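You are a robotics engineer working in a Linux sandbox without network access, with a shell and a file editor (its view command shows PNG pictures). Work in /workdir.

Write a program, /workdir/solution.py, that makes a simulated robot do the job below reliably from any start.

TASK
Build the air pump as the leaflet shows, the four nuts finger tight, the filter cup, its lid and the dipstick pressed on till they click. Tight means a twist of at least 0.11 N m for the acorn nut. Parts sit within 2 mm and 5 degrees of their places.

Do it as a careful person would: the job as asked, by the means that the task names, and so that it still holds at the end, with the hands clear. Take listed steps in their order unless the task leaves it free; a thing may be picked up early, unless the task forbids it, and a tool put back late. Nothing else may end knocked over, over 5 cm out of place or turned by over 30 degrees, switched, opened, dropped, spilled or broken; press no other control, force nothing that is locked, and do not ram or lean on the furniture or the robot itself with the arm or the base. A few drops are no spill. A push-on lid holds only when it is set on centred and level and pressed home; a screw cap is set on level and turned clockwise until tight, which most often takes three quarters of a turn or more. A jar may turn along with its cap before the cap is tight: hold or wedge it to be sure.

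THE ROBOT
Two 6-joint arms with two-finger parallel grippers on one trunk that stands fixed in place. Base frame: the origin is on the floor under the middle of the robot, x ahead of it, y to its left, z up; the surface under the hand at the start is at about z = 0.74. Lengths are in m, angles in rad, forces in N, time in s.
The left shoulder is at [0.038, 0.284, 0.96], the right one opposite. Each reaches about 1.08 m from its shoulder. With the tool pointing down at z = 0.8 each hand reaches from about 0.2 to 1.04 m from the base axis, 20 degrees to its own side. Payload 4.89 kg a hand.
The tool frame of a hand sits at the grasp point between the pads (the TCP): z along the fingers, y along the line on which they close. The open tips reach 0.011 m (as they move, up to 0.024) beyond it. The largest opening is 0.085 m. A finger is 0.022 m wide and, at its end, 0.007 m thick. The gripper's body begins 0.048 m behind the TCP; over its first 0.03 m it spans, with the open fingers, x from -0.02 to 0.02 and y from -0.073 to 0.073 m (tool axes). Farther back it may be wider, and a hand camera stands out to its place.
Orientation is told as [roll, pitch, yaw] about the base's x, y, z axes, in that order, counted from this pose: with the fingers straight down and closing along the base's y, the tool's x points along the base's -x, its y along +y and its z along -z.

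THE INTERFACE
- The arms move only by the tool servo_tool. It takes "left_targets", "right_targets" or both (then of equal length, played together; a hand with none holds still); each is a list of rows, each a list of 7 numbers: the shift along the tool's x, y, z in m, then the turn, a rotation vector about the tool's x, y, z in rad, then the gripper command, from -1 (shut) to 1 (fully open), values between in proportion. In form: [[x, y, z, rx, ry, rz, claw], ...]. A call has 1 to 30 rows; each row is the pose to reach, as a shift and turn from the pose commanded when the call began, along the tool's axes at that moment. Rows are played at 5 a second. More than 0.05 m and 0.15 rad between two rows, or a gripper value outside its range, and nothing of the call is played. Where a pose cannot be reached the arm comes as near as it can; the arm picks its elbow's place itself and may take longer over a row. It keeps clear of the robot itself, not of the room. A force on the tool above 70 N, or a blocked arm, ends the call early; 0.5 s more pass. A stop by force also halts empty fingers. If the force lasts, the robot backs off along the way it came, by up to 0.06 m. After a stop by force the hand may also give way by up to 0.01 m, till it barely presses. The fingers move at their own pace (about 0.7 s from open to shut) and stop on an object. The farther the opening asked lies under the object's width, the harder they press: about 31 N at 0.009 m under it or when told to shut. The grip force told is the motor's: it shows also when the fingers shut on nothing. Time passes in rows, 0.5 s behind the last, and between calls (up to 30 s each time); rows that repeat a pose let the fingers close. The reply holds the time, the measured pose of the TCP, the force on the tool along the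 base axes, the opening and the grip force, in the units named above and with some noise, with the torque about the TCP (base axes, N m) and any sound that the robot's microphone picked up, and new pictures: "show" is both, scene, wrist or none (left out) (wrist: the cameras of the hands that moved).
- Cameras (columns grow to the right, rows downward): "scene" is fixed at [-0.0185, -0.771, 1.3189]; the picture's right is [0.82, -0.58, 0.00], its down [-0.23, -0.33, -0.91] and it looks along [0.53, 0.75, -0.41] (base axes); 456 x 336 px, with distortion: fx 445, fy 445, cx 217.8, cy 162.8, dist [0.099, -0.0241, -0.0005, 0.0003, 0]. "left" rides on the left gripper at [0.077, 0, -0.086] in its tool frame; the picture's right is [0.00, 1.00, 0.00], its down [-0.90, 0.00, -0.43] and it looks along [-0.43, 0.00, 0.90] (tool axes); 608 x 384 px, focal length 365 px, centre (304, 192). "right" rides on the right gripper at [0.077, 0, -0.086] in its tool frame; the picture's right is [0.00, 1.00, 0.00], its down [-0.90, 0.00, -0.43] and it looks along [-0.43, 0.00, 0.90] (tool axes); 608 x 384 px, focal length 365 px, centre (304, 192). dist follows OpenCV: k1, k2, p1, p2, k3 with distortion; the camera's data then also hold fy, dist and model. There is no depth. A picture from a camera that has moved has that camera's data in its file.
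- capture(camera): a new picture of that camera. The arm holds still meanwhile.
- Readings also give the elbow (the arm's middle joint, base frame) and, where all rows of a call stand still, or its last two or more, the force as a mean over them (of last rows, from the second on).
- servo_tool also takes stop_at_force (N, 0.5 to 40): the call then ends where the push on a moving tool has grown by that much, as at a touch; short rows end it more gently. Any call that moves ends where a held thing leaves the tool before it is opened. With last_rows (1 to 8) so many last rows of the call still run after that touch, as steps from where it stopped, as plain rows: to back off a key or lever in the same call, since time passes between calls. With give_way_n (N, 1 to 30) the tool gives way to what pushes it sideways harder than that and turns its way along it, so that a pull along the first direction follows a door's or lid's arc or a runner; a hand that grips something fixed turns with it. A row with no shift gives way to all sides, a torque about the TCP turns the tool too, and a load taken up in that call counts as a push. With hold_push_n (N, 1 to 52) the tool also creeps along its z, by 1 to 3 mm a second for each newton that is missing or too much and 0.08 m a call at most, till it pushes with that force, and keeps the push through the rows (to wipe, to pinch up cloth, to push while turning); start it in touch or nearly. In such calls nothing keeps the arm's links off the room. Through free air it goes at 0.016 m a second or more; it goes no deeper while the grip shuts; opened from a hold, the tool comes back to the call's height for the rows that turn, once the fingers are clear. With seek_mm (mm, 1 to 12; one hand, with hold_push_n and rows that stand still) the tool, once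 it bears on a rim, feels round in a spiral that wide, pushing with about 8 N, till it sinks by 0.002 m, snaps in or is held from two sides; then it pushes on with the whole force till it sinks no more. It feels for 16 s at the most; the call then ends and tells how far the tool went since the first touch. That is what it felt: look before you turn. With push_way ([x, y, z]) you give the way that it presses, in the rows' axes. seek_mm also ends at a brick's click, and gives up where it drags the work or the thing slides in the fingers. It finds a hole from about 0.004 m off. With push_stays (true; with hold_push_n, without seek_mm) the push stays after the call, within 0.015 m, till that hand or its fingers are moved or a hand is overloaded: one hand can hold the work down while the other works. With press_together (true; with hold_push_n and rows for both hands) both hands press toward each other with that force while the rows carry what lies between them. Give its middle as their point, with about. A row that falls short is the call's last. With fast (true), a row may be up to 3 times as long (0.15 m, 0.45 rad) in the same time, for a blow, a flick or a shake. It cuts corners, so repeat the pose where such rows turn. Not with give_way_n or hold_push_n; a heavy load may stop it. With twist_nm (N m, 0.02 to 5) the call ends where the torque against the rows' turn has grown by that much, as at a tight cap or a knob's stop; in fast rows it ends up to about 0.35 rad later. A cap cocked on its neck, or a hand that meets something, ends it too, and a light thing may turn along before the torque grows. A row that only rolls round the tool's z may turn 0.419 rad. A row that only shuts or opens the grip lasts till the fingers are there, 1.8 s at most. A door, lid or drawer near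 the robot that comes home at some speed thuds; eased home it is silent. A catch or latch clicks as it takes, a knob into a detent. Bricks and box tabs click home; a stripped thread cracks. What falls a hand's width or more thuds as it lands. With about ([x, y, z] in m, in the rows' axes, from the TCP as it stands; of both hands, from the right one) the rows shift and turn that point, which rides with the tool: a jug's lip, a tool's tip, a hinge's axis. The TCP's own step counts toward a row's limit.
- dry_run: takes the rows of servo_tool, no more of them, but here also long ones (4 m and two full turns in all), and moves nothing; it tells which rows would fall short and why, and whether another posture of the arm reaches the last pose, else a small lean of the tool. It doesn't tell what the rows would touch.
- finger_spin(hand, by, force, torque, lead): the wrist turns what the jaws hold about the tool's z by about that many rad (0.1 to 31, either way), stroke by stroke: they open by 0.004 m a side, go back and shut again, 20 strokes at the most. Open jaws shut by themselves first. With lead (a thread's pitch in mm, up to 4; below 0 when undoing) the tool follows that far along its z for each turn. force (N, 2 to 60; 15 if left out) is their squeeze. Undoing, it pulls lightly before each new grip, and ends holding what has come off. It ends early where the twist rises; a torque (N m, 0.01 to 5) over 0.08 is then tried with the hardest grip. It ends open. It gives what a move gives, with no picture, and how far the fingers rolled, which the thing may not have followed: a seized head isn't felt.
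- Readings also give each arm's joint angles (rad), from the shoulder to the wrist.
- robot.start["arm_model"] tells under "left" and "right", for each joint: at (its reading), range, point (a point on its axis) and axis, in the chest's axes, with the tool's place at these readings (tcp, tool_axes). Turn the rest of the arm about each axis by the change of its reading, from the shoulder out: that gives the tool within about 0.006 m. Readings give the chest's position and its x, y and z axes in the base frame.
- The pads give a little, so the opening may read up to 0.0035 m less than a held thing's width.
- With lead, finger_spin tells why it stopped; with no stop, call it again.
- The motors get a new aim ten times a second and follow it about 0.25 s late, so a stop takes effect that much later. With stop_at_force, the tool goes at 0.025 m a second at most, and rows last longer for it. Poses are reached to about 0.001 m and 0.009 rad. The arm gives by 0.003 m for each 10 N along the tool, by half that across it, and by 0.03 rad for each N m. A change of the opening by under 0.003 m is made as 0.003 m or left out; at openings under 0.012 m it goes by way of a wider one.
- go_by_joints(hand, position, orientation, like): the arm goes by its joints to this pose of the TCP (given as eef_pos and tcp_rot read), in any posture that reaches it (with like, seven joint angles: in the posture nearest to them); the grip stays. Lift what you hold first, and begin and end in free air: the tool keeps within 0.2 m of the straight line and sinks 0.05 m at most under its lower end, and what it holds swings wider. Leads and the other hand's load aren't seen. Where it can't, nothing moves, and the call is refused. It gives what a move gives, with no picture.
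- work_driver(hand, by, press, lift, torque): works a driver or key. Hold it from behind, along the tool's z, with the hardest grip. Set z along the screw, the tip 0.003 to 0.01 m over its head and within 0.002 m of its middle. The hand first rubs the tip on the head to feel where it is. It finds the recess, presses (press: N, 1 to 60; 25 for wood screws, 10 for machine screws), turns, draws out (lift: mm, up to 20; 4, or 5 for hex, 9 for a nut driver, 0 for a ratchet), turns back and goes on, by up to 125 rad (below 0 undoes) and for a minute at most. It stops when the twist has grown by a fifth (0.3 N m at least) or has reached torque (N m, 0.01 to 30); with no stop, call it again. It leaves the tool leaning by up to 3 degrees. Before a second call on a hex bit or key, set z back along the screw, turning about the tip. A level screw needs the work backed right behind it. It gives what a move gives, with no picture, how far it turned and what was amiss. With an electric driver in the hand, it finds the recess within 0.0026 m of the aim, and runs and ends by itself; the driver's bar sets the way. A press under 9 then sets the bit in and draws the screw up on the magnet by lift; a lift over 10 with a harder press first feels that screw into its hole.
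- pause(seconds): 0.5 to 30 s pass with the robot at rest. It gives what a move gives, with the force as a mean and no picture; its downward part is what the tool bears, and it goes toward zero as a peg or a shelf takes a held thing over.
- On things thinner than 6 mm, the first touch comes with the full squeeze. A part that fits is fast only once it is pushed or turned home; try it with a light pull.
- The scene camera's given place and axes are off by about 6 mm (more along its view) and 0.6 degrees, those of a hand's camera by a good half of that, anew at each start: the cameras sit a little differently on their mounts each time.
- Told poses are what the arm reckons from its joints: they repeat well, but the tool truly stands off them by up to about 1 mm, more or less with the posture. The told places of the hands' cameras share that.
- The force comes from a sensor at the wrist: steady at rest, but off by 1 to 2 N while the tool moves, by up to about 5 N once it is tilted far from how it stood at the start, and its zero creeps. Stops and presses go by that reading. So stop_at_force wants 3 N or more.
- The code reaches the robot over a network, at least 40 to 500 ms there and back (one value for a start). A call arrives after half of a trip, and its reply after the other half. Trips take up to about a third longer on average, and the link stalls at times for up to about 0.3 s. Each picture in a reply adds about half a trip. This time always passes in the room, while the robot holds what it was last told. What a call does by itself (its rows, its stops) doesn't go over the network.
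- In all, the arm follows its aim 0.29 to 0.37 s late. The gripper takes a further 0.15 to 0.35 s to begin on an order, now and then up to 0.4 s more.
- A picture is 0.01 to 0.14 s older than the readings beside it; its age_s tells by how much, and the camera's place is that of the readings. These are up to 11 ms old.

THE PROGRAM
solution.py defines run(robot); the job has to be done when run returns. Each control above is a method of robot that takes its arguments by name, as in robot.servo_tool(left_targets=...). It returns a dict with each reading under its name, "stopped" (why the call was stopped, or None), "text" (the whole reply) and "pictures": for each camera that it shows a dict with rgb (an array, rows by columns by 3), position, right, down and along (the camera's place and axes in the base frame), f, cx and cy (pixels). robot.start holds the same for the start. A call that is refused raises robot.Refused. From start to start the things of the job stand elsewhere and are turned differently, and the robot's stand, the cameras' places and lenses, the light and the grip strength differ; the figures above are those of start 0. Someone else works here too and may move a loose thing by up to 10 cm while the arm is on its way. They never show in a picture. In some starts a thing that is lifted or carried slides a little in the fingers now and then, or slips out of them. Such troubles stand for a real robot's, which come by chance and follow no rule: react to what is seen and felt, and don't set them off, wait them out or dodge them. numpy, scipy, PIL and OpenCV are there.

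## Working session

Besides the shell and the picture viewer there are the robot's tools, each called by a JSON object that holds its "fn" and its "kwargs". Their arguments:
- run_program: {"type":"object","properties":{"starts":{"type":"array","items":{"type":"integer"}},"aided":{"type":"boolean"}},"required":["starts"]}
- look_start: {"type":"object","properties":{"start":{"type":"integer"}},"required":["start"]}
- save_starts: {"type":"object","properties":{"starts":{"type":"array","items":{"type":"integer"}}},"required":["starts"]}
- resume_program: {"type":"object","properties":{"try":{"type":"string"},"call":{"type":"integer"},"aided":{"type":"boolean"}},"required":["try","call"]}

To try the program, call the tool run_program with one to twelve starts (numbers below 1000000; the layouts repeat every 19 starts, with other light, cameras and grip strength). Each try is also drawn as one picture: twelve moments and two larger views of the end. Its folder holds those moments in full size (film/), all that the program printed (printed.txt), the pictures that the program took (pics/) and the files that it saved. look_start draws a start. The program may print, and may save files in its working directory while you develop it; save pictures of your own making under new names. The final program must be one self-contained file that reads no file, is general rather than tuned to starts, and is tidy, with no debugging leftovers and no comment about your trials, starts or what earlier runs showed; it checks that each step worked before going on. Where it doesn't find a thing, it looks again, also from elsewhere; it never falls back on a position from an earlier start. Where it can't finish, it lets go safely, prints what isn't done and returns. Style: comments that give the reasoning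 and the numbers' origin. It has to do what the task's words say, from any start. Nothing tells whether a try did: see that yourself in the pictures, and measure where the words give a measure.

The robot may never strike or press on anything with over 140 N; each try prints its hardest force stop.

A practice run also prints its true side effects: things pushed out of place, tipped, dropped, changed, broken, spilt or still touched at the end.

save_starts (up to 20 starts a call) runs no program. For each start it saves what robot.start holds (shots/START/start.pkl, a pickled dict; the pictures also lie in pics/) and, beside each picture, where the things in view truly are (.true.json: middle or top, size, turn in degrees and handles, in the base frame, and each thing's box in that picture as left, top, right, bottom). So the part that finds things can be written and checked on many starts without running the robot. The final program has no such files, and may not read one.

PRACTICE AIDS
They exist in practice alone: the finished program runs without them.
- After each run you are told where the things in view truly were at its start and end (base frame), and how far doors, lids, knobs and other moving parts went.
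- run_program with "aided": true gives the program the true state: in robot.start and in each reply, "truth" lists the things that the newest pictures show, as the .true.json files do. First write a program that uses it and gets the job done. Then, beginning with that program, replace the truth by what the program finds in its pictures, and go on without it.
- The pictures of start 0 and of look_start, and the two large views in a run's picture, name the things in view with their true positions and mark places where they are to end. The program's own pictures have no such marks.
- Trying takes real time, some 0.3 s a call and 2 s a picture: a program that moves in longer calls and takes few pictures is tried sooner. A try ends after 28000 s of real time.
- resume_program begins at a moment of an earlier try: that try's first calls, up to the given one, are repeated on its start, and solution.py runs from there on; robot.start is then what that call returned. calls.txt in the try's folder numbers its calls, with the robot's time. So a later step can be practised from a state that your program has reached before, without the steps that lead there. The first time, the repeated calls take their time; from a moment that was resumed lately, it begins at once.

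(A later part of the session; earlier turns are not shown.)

```bash
cd /workdir && cat src/d_*.py src/e_*.py | cut -c1-220 | head -c 29500
```

```text
# ---------------------------------------------------------------------------------------------
# The kit. A part's frame is at the middle of its underside, turned as it sits on the pump. The
# pump's frame is on the bench under the piston, with x toward the flywheel.
# ---------------------------------------------------------------------------------------------
STUDS = [(19.5, 31), (-19.5, -31), (19.5, -31), (-19.5, 31)]        # crosswise, as nuts are tightened
DECK, STUD_TOP, TUBE, TUBE_TOP, POCKET, SPIGOT = 84.5, 195.4, -52.3, 61.2, 11.6, 4.0
PUMP = Shape(
    [prism(slab(114, 140.2, 1, 0, x=-11.1), 6.3), lathe((109.4, 50.6), (109.4, 65.9))[:, ::-1] + (0, 0, 58.1)]
    + [lathe((7.7, DECK), (7.7, STUD_TOP - 1.3), (5.2, STUD_TOP), x=x, y=y) for x, y in STUDS],
    rims=[slab(58.1, 82.3, 7.8, DECK), ring(32, 134.8), ring(11.9, TUBE_TOP, TUBE), ring(21.8, TUBE_TOP, TUBE)]
    + [ring(5.2, STUD_TOP, x, y) for x, y in STUDS]
    + [ring(6.5, 8.6, x, y) for x in (-56.2, 34.1) for y in (60.4, -60.4)],
    screens=[np.vstack([slab(76, 100, 14, 6), slab(76, 100, 14, 76), slab(64, 88, 10, DECK - 0.5)]),
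             lathe((36, 100), (36, 134.5)), lathe((21.8, 0), (21.8, TUBE_TOP), x=TUBE)])


@dataclasses.dataclass(eq=False)
class Kind:
    name: str
    shape: Shape
    paint: str
    turns: int                  # in how many turns about its axis it is the same; 0 for a round one
    width: float                # mm between the pads, which close along its x
    waist: float                # mm: the height at which the pads take it
    depths: tuple               # mm by which the finger tips may reach past the waist, the best first
    rests: tuple = (UPRIGHT,)   # the ways it is laid out, or stood
    tumbles: tuple = ()         # further ways in which it may lie after a fall
    count: int = 1
    levels: tuple = (0, 9)      # mm over the bench at which it may rest, the likeliest first
    crosswise: float = None     # mm between pads that close along its y, where that is another grip
    face: Shape = None          # the flat outline by which it is sought, if not by its colour

    @property
    def height(self):
        return self.shape.corners[:, 2].max()

    @property
    def thin(self):
        return self.height < 3 * MM

    def same_turns(self):
        """The turns about its axis that leave it as it is."""
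        count = self.turns or 24
        return np.array([pose(axes=turn(z=2 * np.pi * step / count)) for step in range(count)])

    def balls(self):
        return np.vstack([box_balls(x, y, z, 9, 1) for x, y, z, _ in self.boxes()])

    def turned(self, frame, rotation):
        """A pose turned about the part's waist."""
        waist = frame[:3, 2] * self.waist * MM
        return pose(frame[:3, 3] + waist - rotation @ waist, rotation @ frame[:3, :3])

    def levelled(self, frame):
        """The nearest pose in which it can rest on a level top."""
        # Seen from the part, a round one may have any side up.
        spins = self.same_turns[:, :3, :3] if self.turns else [turn(z=bearing(frame[2, :3]) + side) for side in (-np.pi / 2, np.pi / 2)]
        ups = np.array([frame[:3, :3] @ spin @ rest[2] for rest in self.rests + self.tumbles for spin in spins])
        up = ups[ups[:, 2].argmax()]
        return self.turned(frame, turn(*unit(np.cross(up, UP)) * angle_between(up, UP)))

    def resting(self, rest, spot, yaw):
        """Its pose when it rests with its waist over a spot of a level surface."""
        axes = turn(z=yaw) @ rest
        waist = axes[:, 2] * self.waist * MM * (1, 1, 0)
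        return pose(spot - waist - (self.shape.corners @ axes[2]).min() * UP, axes)

    def boxes(self):
        """Its bodies as ranges in mm with a rounding."""
        for body in self.shape.bodies:
            low, high = body.min(0) / MM, body.max(0) / MM
            radius = np.linalg.norm(body[:, :2] / MM - (low + high)[:2] / 2, axis=1).max()
            yield *zip(low, high), (high - low)[:2].min() / 2 if radius < 0.51 * (high - low)[:2].max() else 0


def flat(*loops):
    return Shape([], loops)


PLATE_FACE = flat(slab(58, 82, 8, 0), *(ring(9.2, 0, x, y) for x, y in STUDS))


def plate(name, paint, thickness, pockets, depths, bores=None, waist=None, extras=(), **more):
    """A part with the stack's outline and the four holes for the studs.

    `pockets` are the further holes in its top, as diameter and place; `bores` those in its
    underside, where that looks different.
    """
    def holes(others, z):
        return [ring(9.2, z, x, y) for x, y in STUDS] + [ring(size, z, 0, y) for size, y in others]

    shape = Shape([prism(slab(58, 82, 8, 0), thickness), *extras], [slab(58, 82, 8, thickness)] if thickness > 5 else [],
                  holes(pockets, thickness) + (holes(bores, 0) if bores else []))
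    return Kind(name, shape, paint, 1 if extras else 2, 58, thickness / 2 if waist is None else waist, depths,
                crosswise=None if extras else 82, face=PLATE_FACE, **more)


def pair(diameter):
    return [(diameter, POCKET), (diameter, -POCKET)]


def valve(name, paint):
    return Kind(name, Shape([lathe((16.7, 0), (16.7, 13.5)), lathe((5, 13.5), (5, 15.7))], [ring(16.7, 13.5)]),
                paint, 0, 16.7, 9.5, (5.5, 3.5, 2), tumbles=(ON_SIDE, turn(x=-155 * DEG)))      # the last on its nub


def nut_shape():
    foot, shoulder = ring(16.2, 0, corners=6), ring(16.2, 12.5, corners=6)
    dome = lathe((13, 12.5), *[(13 * np.cos(angle), 13.5 + 6.5 * np.sin(angle)) for angle in np.linspace(0, 1.4, 5)])
    flats = [[foot[side - 1], foot[side], shoulder[side], shoulder[side - 1]] for side in (0, 2, 4)]
    return Shape([np.vstack([foot, shoulder]), dome], flats)


NIPPLE = [lathe(*steps)[:, [0, 2, 1]] * (1, -1, 1) + (0, 0, 11.5)
          for steps in ([(14, 41), (14, 46)], [(7.5, 46), (7.5, 57.6)])]
RACKED = (21, 9, 0)         # on the board's rails, on the board, on the bench
OVERTURNED = (ON_SIDE, UPSIDE_DOWN)
BASE_GASKET = plate("base gasket", "green", 1.5, [(40.2, 0)], (8.5, 5.5, 3), levels=RACKED)
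CYLINDER = plate("finned cylinder", "red", 60, [(44.6, 0)], (12, 4), waist=50, tumbles=(ON_SIDE, turn(y=np.pi / 2)))
COPPER_GASKET = plate("copper gasket", "copper", 2, [(41.2, 0)], (8.5, 5.5, 3), levels=RACKED)
VALVE_PLATE = plate("valve plate", "metal", 8, pair(18.2), (10, 6, 3), pair(12), tumbles=OVERTURNED, levels=RACKED)
INTAKE_VALVE, OUTLET_VALVE = valve("intake valve", "blue"), valve("outlet valve", "brass")
HEAD_GASKET = plate("head gasket", "dark grey", 1.5, pair(19.5), (8.5, 5.5, 3), levels=RACKED)
HEAD = plate("cylinder head", "metal", 26, [], (12, 9, 5, 2), pair(19.5), waist=18, tumbles=OVERTURNED,
             extras=[lathe((12.2, 26), (12.2, 33.2), y=SPIGOT), *NIPPLE])
WASHER = Kind("washer", Shape([lathe((16.6, 0), (16.6, 1.6))], holes=[ring(9, 1.6)]), "steel", 0, 16.8, 0.8,
              (7.2, 4), count=4, levels=(19, 9, 0), face=flat(ring(16.6, 0), ring(9, 0)))
NUT = Kind("acorn nut", nut_shape(), "brass", 6, 16.2, 9.5, (6.5, 4, 2.5, 1.5), (ON_SIDE, UPRIGHT), count=4, crosswise=14)
CUP = Kind("filter cup", Shape([lathe((43, 0), (43, 10)), lathe((38.6, 10), (38.6, 18.5))], [ring(32.5, 18.5), ring(12, 0)]),
           "black", 0, 43, 6, (5, 3, 1.5), tumbles=OVERTURNED)
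ELEMENT = Kind("filter element", Shape([lathe((30, 0), (30, 23))], [ring(30, 23)], [ring(13.5, 23)]),
               "brass", 0, 30, 17, (6, 4, 2), tumbles=(ON_SIDE,))
LID = Kind("filter lid", Shape([lathe((44.8, 0), (44.8, 27.5), (42, 29))], [ring(42, 29), ring(39, 0)]),
           "orange", 0, 44.8, 18, (7, 3), tumbles=OVERTURNED)
DIPSTICK = Kind("dipstick", Shape([lathe((3.8, 0), (3.8, 38.5)), lathe((11.5, 38.5), (11.5, 46)),
                                   lathe((20, 46), (20, 63))]), "brass", 0, 20, 55, (9, 6, 3), (ON_SIDE,))
KINDS = [BASE_GASKET, CYLINDER, COPPER_GASKET, VALVE_PLATE, INTAKE_VALVE, OUTLET_VALVE, HEAD_GASKET, HEAD,
         WASHER, NUT, CUP, ELEMENT, LID, DIPSTICK]


@dataclasses.dataclass(eq=False)
class Part:
    kind: Kind
    frame: np.ndarray
    score: float = 0.0

    @property
    def waist(self):
        return apply(self.frame, (0, 0, self.kind.waist * MM))

    @property
    def lying(self):
        return self.frame[2, 2] < 0.5

    @property
    def upturned(self):
        return self.frame[2, 2] < -0.5

    def solids(self):
        return [block(self.frame, *box) for box in self.kind.boxes()]
# ---------------------------------------------------------------------------------------------
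# The bench: what stands on it, and how it is found in pictures
# ---------------------------------------------------------------------------------------------
PEGS = (100, 50, 0, -50)                                    # mm along the strip
RACKS = list(itertools.product((47.5, -47.5), (57.5, -57.5)))     # mm on the board
RAILS = [(x, y + side) for x, y in RACKS for side in (27, -27)]
SURE = 0.45         # true parts score 0.6 to 0.95, the best false matches about 0.3


class Agreement:
    """How well a flat outline agrees with an overhead view at each spot, turned its best way."""

    def __init__(self, mosaic, face, yaws):
        self.mosaic = mosaic
        maps = np.array([mosaic.scan(face, pose(mosaic.eye - FAR * UP, turn(z=yaw))) for yaw in yaws])
        self.scores, self.yaws = maps.max(0), np.array(yaws)[maps.argmax(0)]

    def best(self, most, weight):
        return [pose(self.mosaic.on_level((column, row), self.mosaic.eye[2] - FAR), turn(z=self.yaws[row, column]))
                for column, row in peaks(self.scores * weight, 0.12, 9, most)]


class Bench:
    def __init__(self, pump):
        self.pump = pump
        self.height = pump[2, 3]
        self.loose, self.built = [], []
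        self.fallen = set()         # the kinds of which a part may have tumbled
        self.board = self.strip = None
        self.fixed = [block(pump, (-600, 900), (-1500, 1500), (-50, 0)),           # the bench top
                      block(pump, (-68, 46), (-70, 70), (0, 6.5)),                 # base plate
                      block(pump, (-37, 37), (-50, 50), (0, DECK), 12),            # crankcase
                      block(pump, (-12, 12), (-56, 56), (25, 60)),                 # its plugs
                      block(pump, (30, 52), (-12, 12), (46, 70)),                  # hub
                      block(pump @ pose((0, 0, 58.1 * MM), turn(y=np.pi / 2)), (-55, 55), (-55, 55), (50, 66), 55),
                      post(pump, TUBE, 0, 11, (0, TUBE_TOP)), post(pump, 0, 0, 18, (DECK, 135)),
                      *(post(pump, x, y, 4, (DECK, STUD_TOP)) for x, y in STUDS)]
        # Until they are measured, all that may stand beside and behind the pump is kept clear of.
        self.fittings = [block(pump, (-260, 90), (-700, 520), (0, 70)), block(pump, (90, 500), (-1200, 520), (0, 280))]

    def solids(self, without=(), loose=True, slack=0.0):
        parts = self.built + (self.loose if loose else [])
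        return Solids(self.fixed + self.fittings + solids_of(part for part in parts if part not in without), slack)

    def lacking(self, kind):
        """How many parts of a kind are not accounted for."""
        return kind.count - sum(part.kind is kind for part in self.loose + self.built)

    def racks(self, kind):
        """The poses in which a thin part lies raised: a plate on two rails, a washer on one or on a peg."""
        places = [(self.board, x, y, 21) for x, y in (RAILS if kind is WASHER else RACKS)]
        places += [(self.strip, 0, y, 19) for y in PEGS if kind is WASHER]
        return [frame @ pose(np.array(place) * MM) for frame, *place in places]

    def spot(self, x, y, z=0.0):
        return apply(self.pump, np.array([x, y, z]) * MM)

    def local(self, point):
        return apply(inverse(self.pump), point) / MM

    def overhead(self, views, level, pitch):
        """A view from above of all that the arms can reach of the bench, true for a level in mm."""
        return overhead(views, self.spot(-260, -580), self.spot(260, 560), self.height + level * MM, pitch * MM)

    def measure_fittings(self, views):
        """Finds the plates' board, the washers' strip and the feet of the two leaflet stands."""
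        mosaic = self.overhead(views, 9, 2)
        yaws = bearing(self.pump[:, 0]) + np.arange(-12, 13, 2) * DEG
        fittings, frames = [], []
        for width, length in ((170, 220), (48, 250)):
            wood = cv2.blur(mosaic.paint("wood"), (width // 2, length // 2))
            face = flat(slab(width, length, 1, 0))
            for board in frames:        # it would hold the strip's outline too
                wood[mosaic.outline(Shape([prism(slab(190, 240, 1, 0), 1)]), board) > 0] = 0
            found = Agreement(mosaic, face, yaws).best(1, (wood / max(wood.max(), 0.3)) ** 6)
            if not found:
                return False
            frame = shifted(fit(face, found[0], [mosaic], (0.005, 0.005, 0, 0, 0, 0.02)), -9 * MM * UP)
            fittings.append(block(frame, (-width / 2, width / 2), (-length / 2, length / 2), (0, 9)))
            frames.append(frame)
        # The board carries two rails for each plate, the strip four pegs for the washers and a tube.
        self.board, self.strip = frames
        fittings += [block(self.board, (x - 15, x + 15), (y - 3.5, y + 3.5), (0, 21)) for x, y in RAILS]
        fittings += [post(self.strip, 0, y, 6, (0, 19)) for y in PEGS] + [post(self.strip, 0, -100, 10.5, (0, 66))]
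        mosaic = self.overhead(views, 0, 2)
        # The pump's leaflet leans back by 28 degrees.
        foot = self.stand_foot(mosaic, 235)
        fittings.append(block(foot @ pose(axes=turn(y=28 * DEG)), (-2, 200), (-220, 220), (-30, 305)))
        # The one beside it shows its back: a thin foot, two ribs, and the sheet leaning over them.
        foot = self.stand_foot(mosaic, -220)
        fittings += [block(foot, (-2, 200), (-215, 215), (0, 4)),
                     block(foot @ pose((0.038, 0, 0.27), turn(y=-30 * DEG)), (-8, 12), (-220, 220), (-320, 6))]
        fittings += [block(foot @ pose(axes=turn(y=15 * DEG)), (7, 100), (y - 8, y + 8), (0, 230)) for y in (125, -125)]
        # Farther to the right stands another kit.
        self.fittings = fittings + [block(self.pump, (-230, 500), (-1200, -600), (0, 120)),
                                    block(self.pump, (90, 500), (-1200, -560), (0, 280))]
        return True

    def stand_foot(self, mosaic, y):
        """The clearest straight edge, 420 mm long, behind the row of fittings; as a pose at its middle."""
        along = np.arange(-245, 246, 5)[:, None] * MM
        yaws = bearing(self.pump[:, 0]) + np.arange(-14, 14.1, 0.4)[:, None] * DEG
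        lines = np.array([along * heading(yaw + np.pi / 2) for yaw in yaws[:, 0]])
        feet = []
        for x in range(84, 230):
            points = self.spot(x, y) + lines
            cosine, sine = (sample(field, mosaic.pixels(points)) for field in mosaic.grain)
            scores = cv2.blur(cosine * np.cos(2 * yaws) - sine * np.sin(2 * yaws), (85, 1))[:, 42:-42]
            line_number, middle = np.unravel_index(scores.argmax(), scores.shape)
            feet.append((scores.max(), pose(points[line_number, 42 + middle], turn(z=yaws[line_number, 0]))))
        # A printed frame runs just behind the edge, so the nearest of the clear lines counts. If
        # there is none, the stand is taken to be as near as it could stand.
        clear = 0.9 * max(0.55, *(score for score, _ in feet))
        return next((foot for score, foot in feet if score > clear), pose(self.spot(84, y), self.pump[:3, :3]))

    def good_views(self, kind, frame, views, solids):
        """The three nearest views that show most of a part."""
        low, high = kind.shape.corners.min(0), kind.shape.corners.max(0)
        probes = apply(frame, (low + high) / 2 + 0.35 * (high - low) * [(0, 0, 1), (1, 1, 1), (1, -1, 1), (-1, 1, 1), (-1, -1, 1)])
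        chosen = []
        for view in sorted(views, key=lambda view: np.linalg.norm(view.eye - probes[0])):
            shown = sample(view.free, view.pixels(probes)) > 0.5
            if shown.sum() >= 4 and (shown & ~solids.hide(view.eye, probes)).sum() >= 4 and len(chosen) < 3:
                chosen.append(view)
        return chosen

    def recognise(self, views, kinds, known=(), levels=None):
        """The parts of these kinds that the views show, apart from the known ones."""
        solids, maps = self.solids(loose=False), {}
        found = list(known)
        for attempt in range(3):
            wanted = [kind for kind in kinds if attempt < len(levels or kind.levels)
                      and sum(part.kind is kind for part in found + self.built) < kind.count]
            guesses, supports = [], Solids(self.fixed + self.fittings + solids_of(found + self.built))
            for kind in wanted:
                level = (levels or kind.levels)[attempt]
                starts = list(self.by_face(kind, views, level, maps)) if kind.face else []
                if not kind.face or kind is CYLINDER and kind in self.fallen:
                    starts += self.by_colour(kind, views, level, solids)
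                for frames in starts:
                    x, y, _ = self.local(frames[0][:3, 3])
                    if not (-260 < x < 230 and abs(y) < 580) or any(clash(Part(kind, frames[0]), part) for part in found):
                        continue
                    seen = self.good_views(kind, frames[0], views, solids)
                    if seen:
                        first = max((fitted(kind, frame, seen[:1], 0.1 * (frame is not frames[0] and kind.face is not None))
                                     for frame in frames), key=score_of)
                        if first.score > 0.3:
                            guesses.append(self.measure(kind, first.frame, seen, supports))
            # Washers come last, as the bright ring in the filter cup looks just like one.
            for part in sorted(guesses, key=lambda part: (part.kind is WASHER) - part.score):
                if (part.score > SURE and not any(clash(part, other) for other in found + self.built)
                        and sum(other.kind is part.kind for other in found + self.built) < part.kind.count):
                    found.append(part)
        return found[len(known):]

    def measure(self, kind, frame, views, supports):
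        """A loose part from a pose near the true one, which may have it the wrong way round."""
        def evidence(part):
            # Both ways have much the same outline, so what counts is how much more they explain.
            matches = [view.match(kind.shape, part.frame, 1.0)[2:] for view in views]
            return sum((distinct * np.exp(-0.5 * off ** 2) - 0.35).sum() for off, distinct in matches)

        fallen = kind in self.fallen
        part = locate(kind, frame, views, supports, fallen)
        flips = [pose(axes=turn(z=np.pi))] if kind.turns == 1 else []
        if fallen and any(rest[2, 2] < -0.5 for rest in kind.tumbles):
            flips.append(pose(kind.shape.bodies[0][:, 2].max() * UP, turn(y=np.pi)))
        for flip in flips:
            part = max(part, locate(kind, part.frame @ flip, views, supports, fallen), key=evidence)
        return part

    def by_face(self, kind, views, level, maps):
        """Lists of likely poses, one for each spot where the kind's flat outline seems to be."""
        pitch = 2 if kind.width > 30 else 1
        top = 6 * round((level + kind.shape.bodies[0][:, 2].max() / MM) / 6)
        if (kind.face, top) not in maps:
            yaws = np.arange(0, np.pi, 6 * DEG) if kind.turns else [0.0]
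            maps[kind.face, top] = Agreement(self.overhead(views, top, pitch), kind.face, yaws)
        agreement = maps[kind.face, top]
        coloured = cv2.blur(agreement.mosaic.paint(kind.paint), (int(kind.width / pitch),) * 2)
        for frame in agreement.best(3 + kind.count, np.minimum(1, 2.5 * coloured)):
            frame[2, 3] = self.height + level * MM
            frames, tilts = [frame], [heading(side) for side in np.arange(4) * np.pi / 2]
            if kind.levels is RACKED or kind.turns and kind in self.fallen:     # as one that slid off its rails
                frames += [frame @ pose(axes=turn(*0.33 * tilt)) for tilt in tilts]
            if kind is HEAD and kind in self.fallen:        # upside down, it rocks on its spigot
                frames += [kind.resting(turn(*0.25 * tilt) @ UPSIDE_DOWN, frame[:3, 3], bearing(frame[:, 0])) for tilt in tilts]
            yield frames

    def by_colour(self, kind, views, level, solids):
        """Lists of likely poses, one for each patch of the kind's colour that is thick enough."""
        patches, level = [], self.height + level * MM
        for view in sorted(views, key=lambda view: view.eye[2]):
            size = kind.width * MM * view.focal / (view.eye[2] - level)
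            for pixel in peaks(cv2.GaussianBlur(view.paint(kind.paint), (0, 0), size / 3), 0.4, int(size), 12):
                spot = view.on_level(pixel, level + 10 * MM)
                patches.append((np.linalg.norm(spot - view.eye), spot - 10 * MM * UP, view))
        taken = []
        for _, spot, view in sorted(patches, key=lambda patch: patch[0]):
            if any(np.linalg.norm(spot - other) < 8 * MM for other in taken):
                continue
            taken.append(spot)
            if solids.distances(spot[None] + 12 * MM * UP).min() < 0 or solids.hide(view.eye, spot + 12 * MM * UP)[0]:
                continue
            frames = [kind.resting(rest, spot, yaw * DEG) for rest in kind.rests + kind.tumbles * (kind in self.fallen)
                      for yaw in (range(0, 360, 20) if abs(rest[2, 2]) < 0.99 else (0, 30) if kind.turns else (0,))]
            frames = [view.centred(kind.shape, frame, kind.paint) for frame in frames]
            colourings = [view.colouring(kind.shape, frame, kind.paint) for frame in frames]
            merits = np.array([inside - around for inside, around in colourings])
            best = [frames[index] for index in np.argsort(-merits)[:5] if merits[index] > max(0.3, merits.max() - 0.15)]
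            if best:
                yield best


def judge(kind, frame, views):
    """From 0 to 1: how well the views bear out a part's edges and colour."""
    scores = []
    for view in views:
        inside, around = view.colouring(kind.shape, frame, kind.paint)
        # A small part would also fit inside a larger one of its colour, but not with a clear margin.
        scores.append(view.support(kind.shape, frame) * min(1, inside / 0.75) * (1 if kind.face else 1 - around))
    return float(np.mean(scores))


def fitted(kind, frame, views, slant=0.0, rising=True):
    """A part fitted to the views from a pose near the true one; its tilt may be off by `slant`."""
    rise = rising * (0.004 if kind.face or len(views) > 1 else 0.0005)
    spin = 0.3 if kind.turns or abs(frame[2, 2]) < 0.999 or slant else 0
    frame = fit(kind.shape, frame, views, (0.01, 0.01, rise, slant, slant, spin), (4, 3, 2, 1, 1))
    return Part(kind, frame, judge(kind, frame, views))


def locate(kind, frame, views, supports, fallen):
    """A loose part as it rests: level if that fits, else aslant, as on the edge of something."""
    def grounded(part, slant):
        """The part slid along the steepest line of sight, where it is least sure, to the nearest top that can bear it."""
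        corners = apply(part.frame, kind.shape.corners)
        lowest = corners[corners[:, 2].argmin()]
        sight = min((unit(part.waist - view.eye) for view in views), key=lambda sight: sight[2])
        # Aslant it stands on its lowest corner; level it needs a top under its middle, or a plate two rails.
        foot, reach = (lowest, 4 * MM) if slant else (part.waist, (26 if kind.width > 50 else 3) * MM)
        for rise in sorted(set(supports.tops(foot, 0.05) - lowest[2]), key=abs):
            shift = rise * sight / sight[2]
            under, near = (supports.tops(foot + shift, within) - lowest[2] - rise for within in (0, reach))
            if abs(rise) < 0.025 and (np.abs(near) < 0.1 * MM).any() and not ((under > MM) & (under < 0.013)).any():
                if abs(rise) < 4 * MM:
                    return Part(kind, shifted(part.frame, shift), part.score)
                found = fitted(kind, shifted(part.frame, shift), views, slant, False)
                return found if found.score > part.score - 0.15 else part
        return part

    level = grounded(fitted(kind, kind.levelled(frame), views), 0)
    wary = fallen and kind.width > 25       # large parts seldom land level, and their tilt shows well
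    if level.score > (0.9 if wary else 0.75):
        return level
    starts = [frame] + [kind.turned(level.frame, turn(*0.3 * heading(side))) for side in np.arange(4) * np.pi / 2]
    aslant = grounded(max((fitted(kind, start, views, 0.2) for start in starts), key=score_of), 0.02)
    # With its tilt free, an outline always fits a little better.
    return aslant if aslant.score > level.score + (0.03 if wary else 0.1) else level


def in_fingers(kind, frame, view):
    """A held part's pose, from a guess. Between the pads it can only shift and turn in their plane."""
    axes = view.tool[:3, :3]
    firm = fit(kind.shape, frame, [view], (0.0005, 0.0002, 0.0002, 0.003, 0.02, 0.003), (3, 2, 1.5, 1, 1), axes)
    # One view hardly tells a shift across the fingers from one along them. What slides is drawn
    # down by its weight, so that is tried, and believed only if it fits clearly better.
    slid = [fit(kind.shape, shifted(frame, -drop * UP), [view], (0.0003, 0.0002, 0.003, 0.003, 0.2, 0.003),
                (5, 3, 2, 1.5, 1, 1), axes) for drop in np.arange(0, 10, 2) * MM]
    return max([firm, *slid], key=lambda found: view.support(kind.shape, found) + 0.06 * (found is firm))


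def solids_of(parts):
    return [solid for part in parts for solid in part.solids()]


def score_of(part):
    return part.score


def clash(part, other):
    """Whether two findings are of one thing, as they lie in each other."""
    margin = (4 if part.kind is other.kind else 0.3) * MM       # a thin part may lie on one of another kind
    return any(Solids(a.solids()).distances(b.waist[None]).min() < margin for a, b in ((part, other), (other, part)))
```

```bash
cd /workdir && cat src/f_*.py
```

```text
# ---------------------------------------------------------------------------------------------
# Choosing how to take a part and how to set it down
# ---------------------------------------------------------------------------------------------
FROM_ABOVE = np.array([[0, 1, 0], [1, 0, 0], [0, 0, -1.0]])     # the tool in a part's frame, closing along its x
STEEPEST = 64 * DEG     # a hand that leans more has its wrist on the bench


@dataclasses.dataclass
class Hold:
    """A way to hold a part: the tool's pose in the part's frame, and the opening on it."""
    tool: np.ndarray
    width: float
    cost: float
    rough: bool = False     # the part will turn in the closing fingers, so its pose there is not known
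    pinch: bool = False     # the finger tips are pressed on the top that the part lies on


@dataclasses.dataclass
class Transfer:
    arm: Arm
    hold: Hold
    opening: float          # before the grip
    goal: np.ndarray        # the part's pose when it is let go
    cost: float


@dataclasses.dataclass
class Seat:
    """Where a part is to end. It meets what guides it `entry` mm above that."""
    kind: Kind
    frame: np.ndarray
    entry: float
    span: float                              # mm between finger tips that press on its top
    clicks: bool = False
    leans: tuple = (0, 9, -9, 18, -18)       # degrees between the hand and the part's axis

    def raised(self, height):
        return shifted(self.frame, height * MM * UP)


def hold_at(waist, axes, width, across, depth, cost, **how):
    """The hold that has the waist `depth` mm from the finger tips and `across` mm off the pads' middle."""
    place = waist - axes @ (across * MM, 0, tip_reach(width * MM) - depth * MM)
    return Hold(pose(place, axes), width * MM, cost, **how)


def holds_of(kind, leans):
    """The holds of a kind with the hand at these angles (degrees) to its axis, the surest first."""
    grips = [(0, kind.width)] + ([(90, kind.crosswise)] if kind.crosswise else [])
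    if kind.turns == 1:
        grips.append((180, kind.width))
    offsets = (0, 12, -12, 24, -24) if kind.width > 50 else (0, 2.5, -2.5, 5, -5)
    holds = [hold_at(kind.waist * MM * UP, turn(z=spin * DEG) @ turn(x=lean * DEG) @ FROM_ABOVE, width, across, depth,
                     0.5 * rank + 1.5 * abs(across) / max(offsets) + 3 * (width > 80))
             for spin, width in grips for lean in leans for across in offsets for rank, depth in enumerate(kind.depths)]
    return sorted(holds, key=lambda hold: hold.cost)


def pinches_of(kind):
    """Holds for a thin part that lies flat on a top, good for a short way only.

    Level finger tips ride up over so low an edge. With the hand leaning a little, one corner of
    each pad gets right down to the top, and the part is taken just inside these corners.
    """
    offsets = (0, 12, -12) if kind.width > 50 else (0,)
    return [hold_at(np.array([0, offset, 0.4 + 1.5 * abs(np.sin(lean * DEG))]) * MM, turn(x=lean * DEG) @ FROM_ABOVE,
                    kind.width, -9.5 * np.sign(lean), 0, 3 + abs(offset) / 8 + abs(lean) / 8, pinch=True)
            for lean in (8, -8, 18, -18) for offset in offsets]


def rough_holds(part):
    """Holds that are not square to a part, for one that lies too close to something for a true hold."""
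    corners = part.kind.shape.corners @ part.frame[:3, :3].T
    middle = (part.kind.height / 2 if part.kind.height < 0.03 else part.kind.waist * MM) * UP
    holds = []
    if part.kind is DIPSTICK:       # by the two faces of its knob, which stands 4 mm proud of the collar
        holds += [hold_at(np.array([10, 0, 54.5]) * MM, np.array([(0, 0, -1), (-way, 0, 0), (0, way, 0)]), 17, 0, 3.5, 4)
                  for way in (1, -1)]
    for side, lean, cant, depth in itertools.product(np.arange(0, 360, 10) * DEG, np.arange(-45, 46, 9) * DEG,
                                                     (0, 12, -12), (4, 2)):
        axes = tool_axes(side, lean) @ turn(x=cant * DEG)
        width = np.ptp(corners @ axes[:, 1]) / MM
        if width < min(80, 1.6 * part.kind.width):
            # A leaning hand takes the part with the lower half of its pads, to keep their corners off the bench.
            holds.append(hold_at(middle, part.frame[:3, :3].T @ axes, width, -7 * axes[2, 0], depth,
                                 4 + width / 20 + abs(lean) + abs(cant) / 8 - depth / 8, rough=True))
    return sorted(holds, key=lambda hold: hold.cost)


def depth_of(kind, hold):
    """How far the tool has to draw back till its finger tips are clear of the part."""
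    return tip_reach(hold.width) - apply(inverse(hold.tool), kind.shape.corners)[:, 2].min()


def cheapest(arm, tools, openings, solids, bound=np.inf, origin=None):
    """The cost and number of the tool pose with least against it.

    That is an awkward arm, a long turn from the `origin`, a leaning hand and little room. The cost
    is inf if no pose can be had at all the openings for less than `bound`.
    """
    start = None if origin is None else arm.joints(origin)
    tools = np.array(tools)
    leans = np.arccos(np.minimum(1, -tools[:, 2, 2].clip(-1)))
    # The two fingers have to reach down about equally far.
    costs = np.array([2 * lean ** 2 + 0.6 * arm.strain(tool, start) if lean < STEEPEST and abs(tool[2, 1]) < 0.25 else np.inf
                      for tool, lean in zip(tools, leans)])
    hands = [gripper_balls(round(opening, 4)) for opening in openings]
    groups = ([(fingers, 3 * MM, 0.25) for fingers, _, _ in hands] + [(links, 12 * MM, 0.5) for _, links, _ in hands]
              + [(hands[0][2], 12 * MM, 1.0)])
    for balls, ample, weight in groups:
        alive = np.flatnonzero(costs < bound)
        if len(alive):
            room = solids.clearance(moved_balls(tools[alive], balls))
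            costs[alive] += np.where(room < 0, np.inf, weight * np.maximum(0, 1 - room / ample))
    for number in np.argsort(costs):
        # The arm also has to be able to come and go.
        tool = tools[number]
        if costs[number] < bound and all(
                arm.clearance(near, [], solids) > 0.005 and solids.clearance(moved_balls(near, hands[0][2])) > 0
                for near in (tool, backed(tool, 0.02), backed(tool, 0.04), shifted(tool, 0.025 * UP))):
            if arm.escape(backed(tool, 0.04), tool[2, 3] + 0.24, hands[0][2:], solids):
                return costs[number], number
    return np.inf, None


def best_pick(arm, part, hold, solids, bound):
    """The cheapest of a hold's equal turns on a part as it lies: the cost, the turned hold, the opening."""
    best = np.inf, hold, OPEN
    turned = hold.tool[None] if hold.rough else part.kind.same_turns @ hold.tool
    for margin, extra in ((6 * MM, 0), (3 * MM, 0.8))[hold.pinch:]:     # between each pad and the part, before they close
        opening = min(OPEN, hold.width + 2 * margin)
        cost, number = cheapest(arm, part.frame @ turned, (opening, hold.width), solids, min(bound, best[0]) - extra)
        if number is not None:
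            best = cost + extra, dataclasses.replace(hold, tool=turned[number]), opening
    return best


def best_place(arm, hold, goals, solids, bound=np.inf, origin=None):
    """The cheapest of some poses to let a held part go at, and its cost."""
    cost, number = cheapest(arm, goals @ hold.tool, (min(OPEN, hold.width + 7 * MM), hold.width), solids, bound, origin)
    return cost, None if number is None else goals[number]


def release_pose(arm, hold, seat, solids, origin=None):
    """The cost of bringing a part to its seat with a hold, and the lowest pose down to which the hand can go along."""
    for height in (*range(8), *range(8, 80, 4)):
        if height < max(seat.entry - 4.5, seat.entry / 2):      # far enough down its guides to drop straight
            cost, goal = best_place(arm, hold, seat.raised(height) @ seat.kind.same_turns, solids, origin=origin)
            if goal is not None:
                return cost + min(1.0, height / 8), goal
    return np.inf, None


class Planner:
    """The ways to bring one part nearer to its seat. Each gives a Transfer, or None if it cannot be done."""

    def __init__(self, bench, arms, part, seat):
        self.bench, self.arms, self.seat, self.kind = bench, arms, seat, part.kind
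        self.origin, self.solids = part.waist, bench.solids([part])

    def transfer(self, part, holds, place):
        """A cheap way to take the part with one of the holds; `place` gives the cost and pose of letting it go.

        The first arm is preferred. The surest holds come first, so the search ends after a few finds.
        """
        best, finds = Transfer(None, None, OPEN, None, np.inf), 0
        for hold, (rank, arm) in itertools.product(holds, enumerate(self.arms)):
            if hold.cost >= best.cost - 0.3 or finds == 12:
                break
            cost = hold.cost + 0.6 * rank
            pick_cost, turned, opening = best_pick(arm, part, hold, self.solids, best.cost - cost)
            if pick_cost < np.inf:
                place_cost, goal = place(arm, turned, part.frame @ turned.tool)
                finds += goal is not None
                if cost + pick_cost + place_cost < best.cost:
                    best = Transfer(arm, turned, opening, goal, cost + pick_cost + place_cost)
        return best if finds else None

    def spots(self):
        """Roomy spots on the bench, from which an arm can take the part on to its seat; the nearest first."""
        def reaches(arm, point):
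            return any(arm.joints(pose(point + 0.03 * UP, tool_axes(side))) is not None for side in (0, np.pi))

        seat = self.seat.frame[:3, 3]
        arms = [arm for arm in self.arms if reaches(arm, seat)]
        spots = np.array([self.bench.spot(x, y) for x in range(-170, 101, 15) for y in range(-540, 451, 15)])
        room = self.solids.distances(spots + 5 * MM * UP)[1:].min(0) - self.kind.width * MM / 2
        costs = (np.linalg.norm(spots - self.origin, axis=1) + np.linalg.norm(spots - seat, axis=1)
                 + 12 * np.maximum(0, 0.06 - room))
        chosen = []
        for index in np.argsort(costs):
            spot = spots[index]
            if (room[index] > 0.025 and len(chosen) < 12 and all(math.dist(spot, other) > 0.05 for other in chosen)
                    and any(reaches(arm, spot * 1.03) for arm in arms)):
                chosen.append(spot)
        return chosen

    def set_down(self, choices, arm, hold, origin):
        """The cost and pose of the best place on the bench; `choices` are stacks of poses, the likeliest first."""
        # A finger's corner may reach the bench first; the part then drops these last millimetres.
        hand = moved_balls(min(choices[0] @ hold.tool, key=lambda tool: tool[2, 2]), np.vstack(gripper_balls(hold.width)))
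        drop = max(0.6 * MM, self.bench.height + 0.2 * MM - (hand[:, 2] - hand[:, 3]).min())
        best = np.inf, None
        for number, goals in enumerate(choices if drop < 3.5 * MM else ()):
            extra = 0.1 * number + drop / (3 * MM)
            cost, goal = best_place(arm, hold, pose(drop * UP) @ goals, self.solids, best[0] - extra, origin)
            if goal is not None:
                best = cost + extra, shifted(goal, -drop * UP)
        return best

    def to_seat(self, part):
        holds = holds_of(self.kind, self.seat.leans)
        if self.kind is NUT:        # to be turned, it is held by two flats on the tool's axis
            holds = [hold for hold in holds if hold.width < 15 * MM and np.hypot(*hold.tool[:2, 3]) < 0.1 * MM]
        return self.transfer(part, holds, lambda arm, hold, origin: release_pose(arm, hold, self.seat, self.solids, origin))

    def leads_on(self, goal):
        """Whether a part that is put down at this pose can be taken on from there."""
        part = Part(self.kind, goal)
        return self.kind is not self.seat.kind or self.to_seat(part) or part.lying and self.to_stand(part)

    def to_stand(self, part):
        """Puts a part where it is easily taken again: upright, on a rack if it is thin, on its side if it is upside down."""
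        def distance(goals):
            return math.dist(Part(kind, goals[0]).waist[:2], self.origin[:2])

        kind = self.kind
        if kind.thin:
            holds = sorted(pinches_of(kind) + holds_of(kind, range(-63, 64, 9)), key=lambda hold: hold.cost)
            choices = sorted((rack @ kind.same_turns for rack in self.bench.racks(kind)
                              if self.solids.clearance(moved_balls(shifted(rack, 2 * MM * UP), kind.balls)) > 0), key=distance)
        else:
            # To turn a part, the hand takes it leaning one way and lets it go leaning the other way.
            leans = (135, 126, 144, 117, 108) if part.upturned else (54, 45, 36) if part.lying else (0, 9, 18, 27, 36)
            holds = holds_of(kind, sorted({*leans, *np.negative(leans)}, key=lambda lean: leans.index(abs(lean))))
            rest, turns = (ON_SIDE, kind.same_turns) if part.upturned else (UPRIGHT, [np.eye(4)])
            choices = [np.array([kind.resting(rest, spot, yaw) @ same for yaw in np.arange(0, 360, 20) * DEG for same in turns])
                       for spot in self.spots]
        choices = [goals for goals in choices if kind is not DIPSTICK and (distance(goals) > 0.01 or part.frame[2, 2] < 0.99)]
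        for _ in range(6):
            transfer = choices and self.transfer(part, holds, functools.partial(self.set_down, choices))
            if not transfer:
                break
            if self.leads_on(transfer.goal):
                return transfer
            choices = [goals for goals in choices if math.dist(goals[0][:2, 3], transfer.goal[:2, 3]) > 0.04]
        return None

    def to_open_spot(self, part):
        """Moves a part, as it rests, to where the hand has room to take it on, or just out of another one's way."""
        holds = holds_of(self.kind, range(-126, 127, 9)) + rough_holds(part)
        holds = list(itertools.islice((hold for hold in holds if any(
            best_pick(arm, part, hold, self.solids, np.inf)[0] < np.inf for arm in self.arms)), 60))
        # To take a lying part on, the hand leans toward its top; the easiest such postures are tried first.
        options = [(min(arm.strain(pose(spot, tool_axes(way + side * np.pi, (0.5 - side) * 80 * DEG)))
                        for arm in self.arms for side in (0, 1)) + 0.15 * number, way, spot)
                   for number, spot in enumerate(self.spots if holds else ()) for way in np.arange(0, 360, 45) * DEG]
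        for _, way, spot in sorted(options, key=lambda option: option[0])[:40]:
            goal = self.kind.resting(part.frame[:3, :3], spot, way - bearing(part.frame[:3, 2]))
            transfer = self.transfer(part, holds, functools.partial(self.set_down, [goal[None]]))
            if transfer and (self.leads_on(goal) or self.to_stand(Part(self.kind, goal))):
                return transfer
        return None
```

```bash
cd /workdir && head -n 290 src/g_*.py
```

```text
# ---------------------------------------------------------------------------------------------
# The job
# ---------------------------------------------------------------------------------------------
BENCH_HEIGHT = 0.74     # as the task tells it; the pump's fit corrects it
PITCH = 1.25            # mm: the studs are M8
PUSHES = (14, 23, 34)   # push fits take 6 to 30 N, and the sensor may be off by a few


class Job:
    def __init__(self, robot):
        self.robot = robot
        self.arms = [Arm(robot, "left"), Arm(robot, "right")]
        self.bench = None
        self.busy = None            # the arm that is over the bench
        self.held = None            # the part in its fingers
        self.hold = None
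        self.last_seen = None       # where to look first for the part that is wanted
        self.astray = None          # the kind of a part that has left its place and is not accounted for

    # ----- moving and looking -----------------------------------------------------------------
    def solids(self, without=()):
        if self.bench is None:      # nothing on the bench is as high as the hands are at the start
            return Solids([block(pose(), (150, 2000), (-2000, 2000), (0, 1045))])
        return self.bench.solids(without)

    def use(self, arm):
        """Parks the other arm beside the bench, so that the two never meet."""
        for other in self.arms:
            if other is not arm and self.busy in (other, None):
                other.travel(pose((0.35, 0.7 * other.side, 1.12), tool_axes(np.pi)), self.solids())
        self.busy = arm

    def look(self, arm, target, distance, tilt=15, earlier=(), without=()):
        """A view of a point, from about `tilt` degrees off the vertical and from another side than the earlier ones."""
        self.use(arm)
        solids, hand = self.solids(), arm.hand
        screens = self.solids(without)
        options, now = [], arm.joints(arm.aim)
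        for side, slant, farther in itertools.product(np.arange(0, 360, 30) * DEG, (0, 15, 30, 45), (0, 0.05, 0.11)):
            axes = tool_axes(side, (slant - 25.45) * DEG)
            camera = pose(axes=axes) @ arm.mount
            # The point is put a little above the picture's middle, clear of the fingers.
            sight = camera[:3, :3] @ unit(np.array([0, -0.1, 1]))
            tool = pose(target - (distance + farther) * sight - camera[:3, 3], axes)
            if arm.joints(tool) is not None:
                alike = sum(max(0, 1 - angle_between(sight, target - view.eye) / (35 * DEG)) for view in earlier)
                options.append((abs(slant - tilt) / 30 + 12 * farther + arm.strain(tool, now) + 4 * alike, tool))
        options.sort(key=lambda option: option[0])
        probes = target + 0.008 * np.array([(0, 0, 0), (1, 0, 0), (-1, 0, 0), (0, 1, 0), (0, -1, 0)])
        for hidden_allowed in (0, 2, 5):
            for _, tool in options:
                hidden = screens.hide((tool @ arm.mount)[:3, 3], probes).sum() if hidden_allowed < 5 else 0
                if hidden <= hidden_allowed and arm.clearance(tool, hand, solids) > 0.008 and arm.path(arm.aim, tool, solids):
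                    arm.travel(tool, solids)
                    return arm.picture()
        return None

    def nearest_arms(self, point):
        return sorted(self.arms, key=lambda arm: np.linalg.norm(apply(arm.mirror, arm.shoulder) - point)
                      - 0.15 * (arm is self.busy))

    def glance(self, target, distance, **how):
        """A list with the view of the first arm that can take it."""
        for arm in self.nearest_arms(target):
            view = self.look(arm, target, distance, **how)
            if view:
                return [view.mask_fingers()]
        return []

    # ----- getting to know the bench ----------------------------------------------------------
    def find_pump(self):
        """The pump's pose to a few mm, from high above."""
        body = Shape([prism(slab(114, 140, 1, 0, x=-11), 6.3), prism(slab(74, 100, 12, 6), 80)])
        for x, y in ((0.55, 0.1), (0.8, 0.15), (0.55, -0.3), (0.55, 0.45), (0.35, 0), (0.8, -0.3)):
            for view in self.glance(np.array([x, y, BENCH_HEIGHT]), 0.52, tilt=0):
                tries = []
                for pixel in peaks(cv2.blur(view.paint("pump blue"), (91, 91)), 0.15, 61, 3):
                    spot = view.on_level(pixel, BENCH_HEIGHT + 0.02) - 0.02 * UP
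                    for yaw in np.arange(-30, 31, 6) * DEG:
                        frame = view.centred(body, pose(spot, turn(z=yaw)), "pump blue")
                        for _ in range(2):
                            frame[:3, 3] = view.on_level(view.pixels(view.slide(PUMP, frame, 30)[:3, 3]), BENCH_HEIGHT)
                        frame = fit(PUMP, frame, [view], (0.01, 0.01, 0.005, 0, 0, 0.1))
                        tries.append((view.support(PUMP, frame), frame))
                score, frame = max(tries, key=lambda scored: scored[0], default=(0, None))
                if score > 0.55:
                    return frame
        raise Failed("the pump is nowhere to be seen")

    def survey(self):
        """Measures the pump, both cameras' mounts, the fittings and the loose parts."""
        self.bench = Bench(self.find_pump())
        views = []
        for arm in self.nearest_arms(self.bench.spot(0, 0)):
            own, agreement = [], 0
            for tilt in (15, 30, 30, 30, 45, 45):
                own += filter(None, [self.look(arm, self.bench.spot(0, 0, 142), 0.25, tilt, own)])
                if len(own) >= 4:
                    pump, mount = calibrate(PUMP, self.bench.pump, own)
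                    agreement = np.median([min(view.support(PUMP, pump), view.support(finger_shape(view.gap), view.tool))
                                           for view in own])
                    if agreement > 0.7:     # a true fit has about 0.8 of its edges borne out
                        break
            if agreement < 0.5:
                raise Failed(f"the {arm.name} camera does not show the pump as it should be")
            arm.mount = mount
            if views:
                shift = self.bench.pump[:3, 3] - pump[:3, 3]
                arm.rebase(shift)
                for view in own:
                    view.tool, view.camera = shifted(view.tool, shift), shifted(view.camera, shift)
            else:
                self.bench = Bench(pump)
            for x, y in ((-130, 130), (60, 130), (60, 380), (-130, 380)):
                own += filter(None, [self.look(arm, self.bench.spot(x, y * arm.side), 0.36, 0)])
            views += [view.mask_fingers() for view in own]
        if not self.bench.measure_fittings(views):
            raise Failed("the board with the plates or the strip with the washers is not to be seen")
        self.bench.loose = self.bench.recognise(views, KINDS)
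        # What is still missing may be hidden, and would be in the way there.
        self.search(lambda: not any(map(self.bench.lacking, KINDS)), 6)

    def search(self, done, most=None):
        """Looks round where a part was last and then all over the bench, till `done` says so."""
        bench = self.bench
        near = bench.spot(0, 0) if self.last_seen is None else np.array([*self.last_seen[:2], bench.height])
        spots = [bench.spot(x, y) for x, y in itertools.product((-120, 95), (0, -150, 150, -310, 310, -470, 450))]
        spots.sort(key=lambda spot: math.dist(spot, near))
        looks = [(near, 0.26, 0), (near, 0.22, 30)] if math.dist(near, bench.spot(0, 0)) > 0.06 else []
        looks += [(spot, 0.28, 0) for spot in spots] + [(spot, 0.22, 30) for spot in spots]
        views = []
        for target, distance, tilt in looks[:most]:
            if done():
                break
            views += self.glance(target, distance, tilt=tilt, earlier=views[-1:] if tilt else ())
            bench.loose += bench.recognise(views[-2:], KINDS, bench.loose)

    def find(self, kind):
        """The loose parts of a kind. If the first search shows none, it may have been knocked over."""
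        def parts():
            return [part for part in self.bench.loose if part.kind is kind]

        self.search(parts, 6)
        if not parts():
            self.bench.fallen.add(kind)
            self.search(parts)
        if not parts():
            raise Failed(f"no {kind.name} is to be seen")
        return parts()

    def trace(self, seat):
        """Looks for the part that has gone astray; tells whether it has dropped onto its seat."""
        bench, kind = self.bench, self.astray
        lacking = bench.lacking(kind)
        bench.fallen.add(kind)
        if kind is seat.kind and math.dist(self.last_seen[:2], seat.frame[:2, 3]) < 0.05:
            if self.seen_on(Part(kind, seat.frame), seat):
                return True
            # It may lie on what is built so far, or across the studs.
            top = max([DECK] + [bench.local(apply(part.frame, part.kind.shape.bodies[0]))[:, 2].max()
                                for part in bench.built if part.kind.width > 50])
            bench.loose += bench.recognise(self.glance(bench.spot(0, 0, top + 10), 0.2, tilt=0), [kind], bench.loose,
                                           (top, STUD_TOP, (top + STUD_TOP) / 2))
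        self.search(lambda: bench.lacking(kind) < lacking)
        self.astray = None
        return False

    def update(self, part, views):
        """Measures a loose part anew; one that the last view does not show is struck from the list."""
        others = [other for other in self.bench.loose if other is not part]
        found = self.bench.measure(part.kind, part.frame, views, self.solids([part]))
        if len(views) == 1:
            # At first sight from near by, other ways of lying are weighed too.
            rivals = self.bench.recognise(views, [part.kind], others)
            found = max([found] + [rival for rival in rivals if clash(rival, part)], key=score_of)
        else:
            # The arm is off by up to 1 mm, differently in each posture, so the latest view has the last word.
            found.frame = fit(part.kind.shape, found.frame, views[-1:], (MM, MM, 0, 0, 0, 0), (4, 3, 2, 1, 1),
                              views[-1].camera[:3, :3])
        if judge(part.kind, found.frame, views[-1:]) < 0.8 * SURE or any(clash(found, other) for other in others):
            self.bench.loose = others + self.bench.recognise(views[-1:], [part.kind], others)
            if len(self.bench.loose) == len(others):        # unlisted, it would be in the way unawares
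                self.astray = part.kind
            raise Mishap(f"the {part.kind.name} is not where it was")
        part.frame, part.score = found.frame, found.score

    # ----- taking and putting down ------------------------------------------------------------
    def choose(self, parts, seat):
        """Which of these parts to take, how, and whether straight to the seat."""
        arms = sorted(self.arms, key=lambda arm: arm is not self.busy)
        for way in (Planner.to_seat, Planner.to_stand, Planner.to_open_spot):
            for part in sorted(parts, key=lambda part: part.lying):
                if part.kind is seat.kind or way is Planner.to_open_spot:
                    transfer = way(Planner(self.bench, arms, part, seat), part)
                    if transfer:
                        return transfer, part, way is Planner.to_seat
        return None, parts[0], False

    def fetch(self, seat):
        """Takes a part for a seat; gives the pose to put it down at if it cannot go straight there."""
        transfer, part, _ = self.choose(self.find(seat.kind), seat)
        self.last_seen = part.waist
        arms = [transfer.arm] if transfer else self.nearest_arms(part.waist)
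        view = next(filter(None, (self.look(arm, part.waist, 0.16 + part.kind.width * MM / 2, without=[part])
                                  for arm in arms)), None)
        if view is None:
            raise Mishap(f"no camera can be brought to the {part.kind.name}")
        self.update(part, [view.mask_fingers()])
        transfer, part, straight = self.choose([part], seat)
        if transfer is None:        # what lies closest to it has to go first
            near = sorted((other for other in self.bench.loose if 0 < math.dist(other.waist, part.waist) < 0.08),
                          key=lambda other: math.dist(other.waist, part.waist))
            transfer, part, straight = self.choose(near or [part], seat)
        if transfer is None:
            raise Failed(f"there is no way to grip the {seat.kind.name} where it lies")
        self.use(transfer.arm)
        self.take(part, transfer, view)
        return None if straight else transfer.goal

    def take(self, part, transfer, first_view):
        """Looks at a part once more from just above, grips it and lifts it."""
        arm, hold, kind = transfer.arm, transfer.hold, part.kind
        arm.opening = transfer.opening
        depth = depth_of(kind, hold)
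        arm.travel(backed(part.frame @ hold.tool, max(0.04, depth + 0.02)), self.solids())
        self.update(part, [first_view, arm.picture().mask_fingers()])
        tool = part.frame @ hold.tool
        arm.settle(backed(tool, depth + 3 * MM))
        # The finger tips reach farther as they close.
        growth = tip_reach(hold.width) - tip_reach(transfer.opening)
        skimming = self.solids([part]).clearance(moved_balls(shifted(tool, -2.5 * MM * UP), gripper_balls(hold.width)[0])) < 0
        if hold.pinch:
            arm.feel((depth + growth + 6 * MM) * tool[:3, 2], 3, step=MM)
            touched = True
        else:
            touched = arm.feel((depth + 3 * MM) * tool[:3, 2], 5)
        if touched and (tool[:3, 3] - arm.measured[:3, 3]) @ tool[:3, 2] > 2 * MM:
            raise Mishap(f"a finger met something over the {kind.name}")
        if hold.pinch:
            arm.press(4)        # keeps the tips down; a harder push flicks the part away
        elif touched and growth > 1.2 * MM:
            arm.play([backed(arm.aim, growth - 0.7 * MM)])
        elif not touched and part.lying and hold.width < 18 * MM and skimming:
            # So low a part is taken by little more than the pads' corners, and every millimetre counts.
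            arm.feel(-2.5 * MM * UP, 3, step=MM)
        arm.grip(hold.width - 10 * MM)
        # The pads give by up to 3.5 mm, and a part may turn in them to its narrowest.
        widths = [hold.width, *([kind.width * MM] if hold.rough else []), *([kind.crosswise * MM] if kind is NUT else [])]
        if not min(widths) - 4 * MM < arm.gap < max(widths) + 2 * MM:
            raise Mishap(f"the fingers did not close on the {kind.name}")
        # The pads have drawn the part to their middle.
        gripped = inverse(arm.measured) @ part.frame
        gripped[1, 3] -= apply(gripped, kind.waist * MM * UP)[1]
        self.bench.loose.remove(part)
        self.held, self.hold = part, dataclasses.replace(hold, tool=inverse(gripped), width=arm.gap)
        self.astray, arm.load = kind, moved_balls(gripped, kind.balls)
        if hold.pinch:
            arm.move(shifted(arm.aim, 6 * MM * UP), step=0.6 * MM)
        arm.move(shifted(arm.aim, 0.025 * UP))

    def still_held(self):
        """Empty fingers close on to the opening asked, 10 mm under the part's width."""
        return self.held is not None and self.busy.gap > self.hold.width - 3.5 * MM

    def look_in_hand(self):
        """Measures how the part sits in the fingers, since it may have slid on the way."""
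        arm, kind = self.busy, self.held.kind
        view = arm.picture().mask_fingers()
        arm.unloaded = np.array(arm.reading("mean force"))
        if not self.still_held():
            raise Mishap(f"the {kind.name} has slipped out of the fingers")
        if not self.hold.rough:
            frame = in_fingers(kind, view.tool @ inverse(self.hold.tool), view)
            self.hold = dataclasses.replace(self.hold, tool=inverse(frame) @ view.tool)

    def let_go(self):
        """Opens just enough and rises clear of the part."""
        arm, rise = self.busy, depth_of(self.held.kind, self.hold) + 8 * MM
        arm.grip(self.hold.width + 7 * MM)
        self.held, arm.load = None, None
        arm.move(shifted(arm.aim, rise * UP))

    def put_down(self, goal):
        """Sets the held part down by feel, where it is to rest at this pose."""
        arm, part = self.busy, self.held
        above = shifted(goal, 0.014 * UP)
        arm.travel(above @ self.hold.tool, self.solids())
        self.look_in_hand()
        arm.settle(above @ self.hold.tool)
        arm.feel(-0.02 * UP, 4)
```

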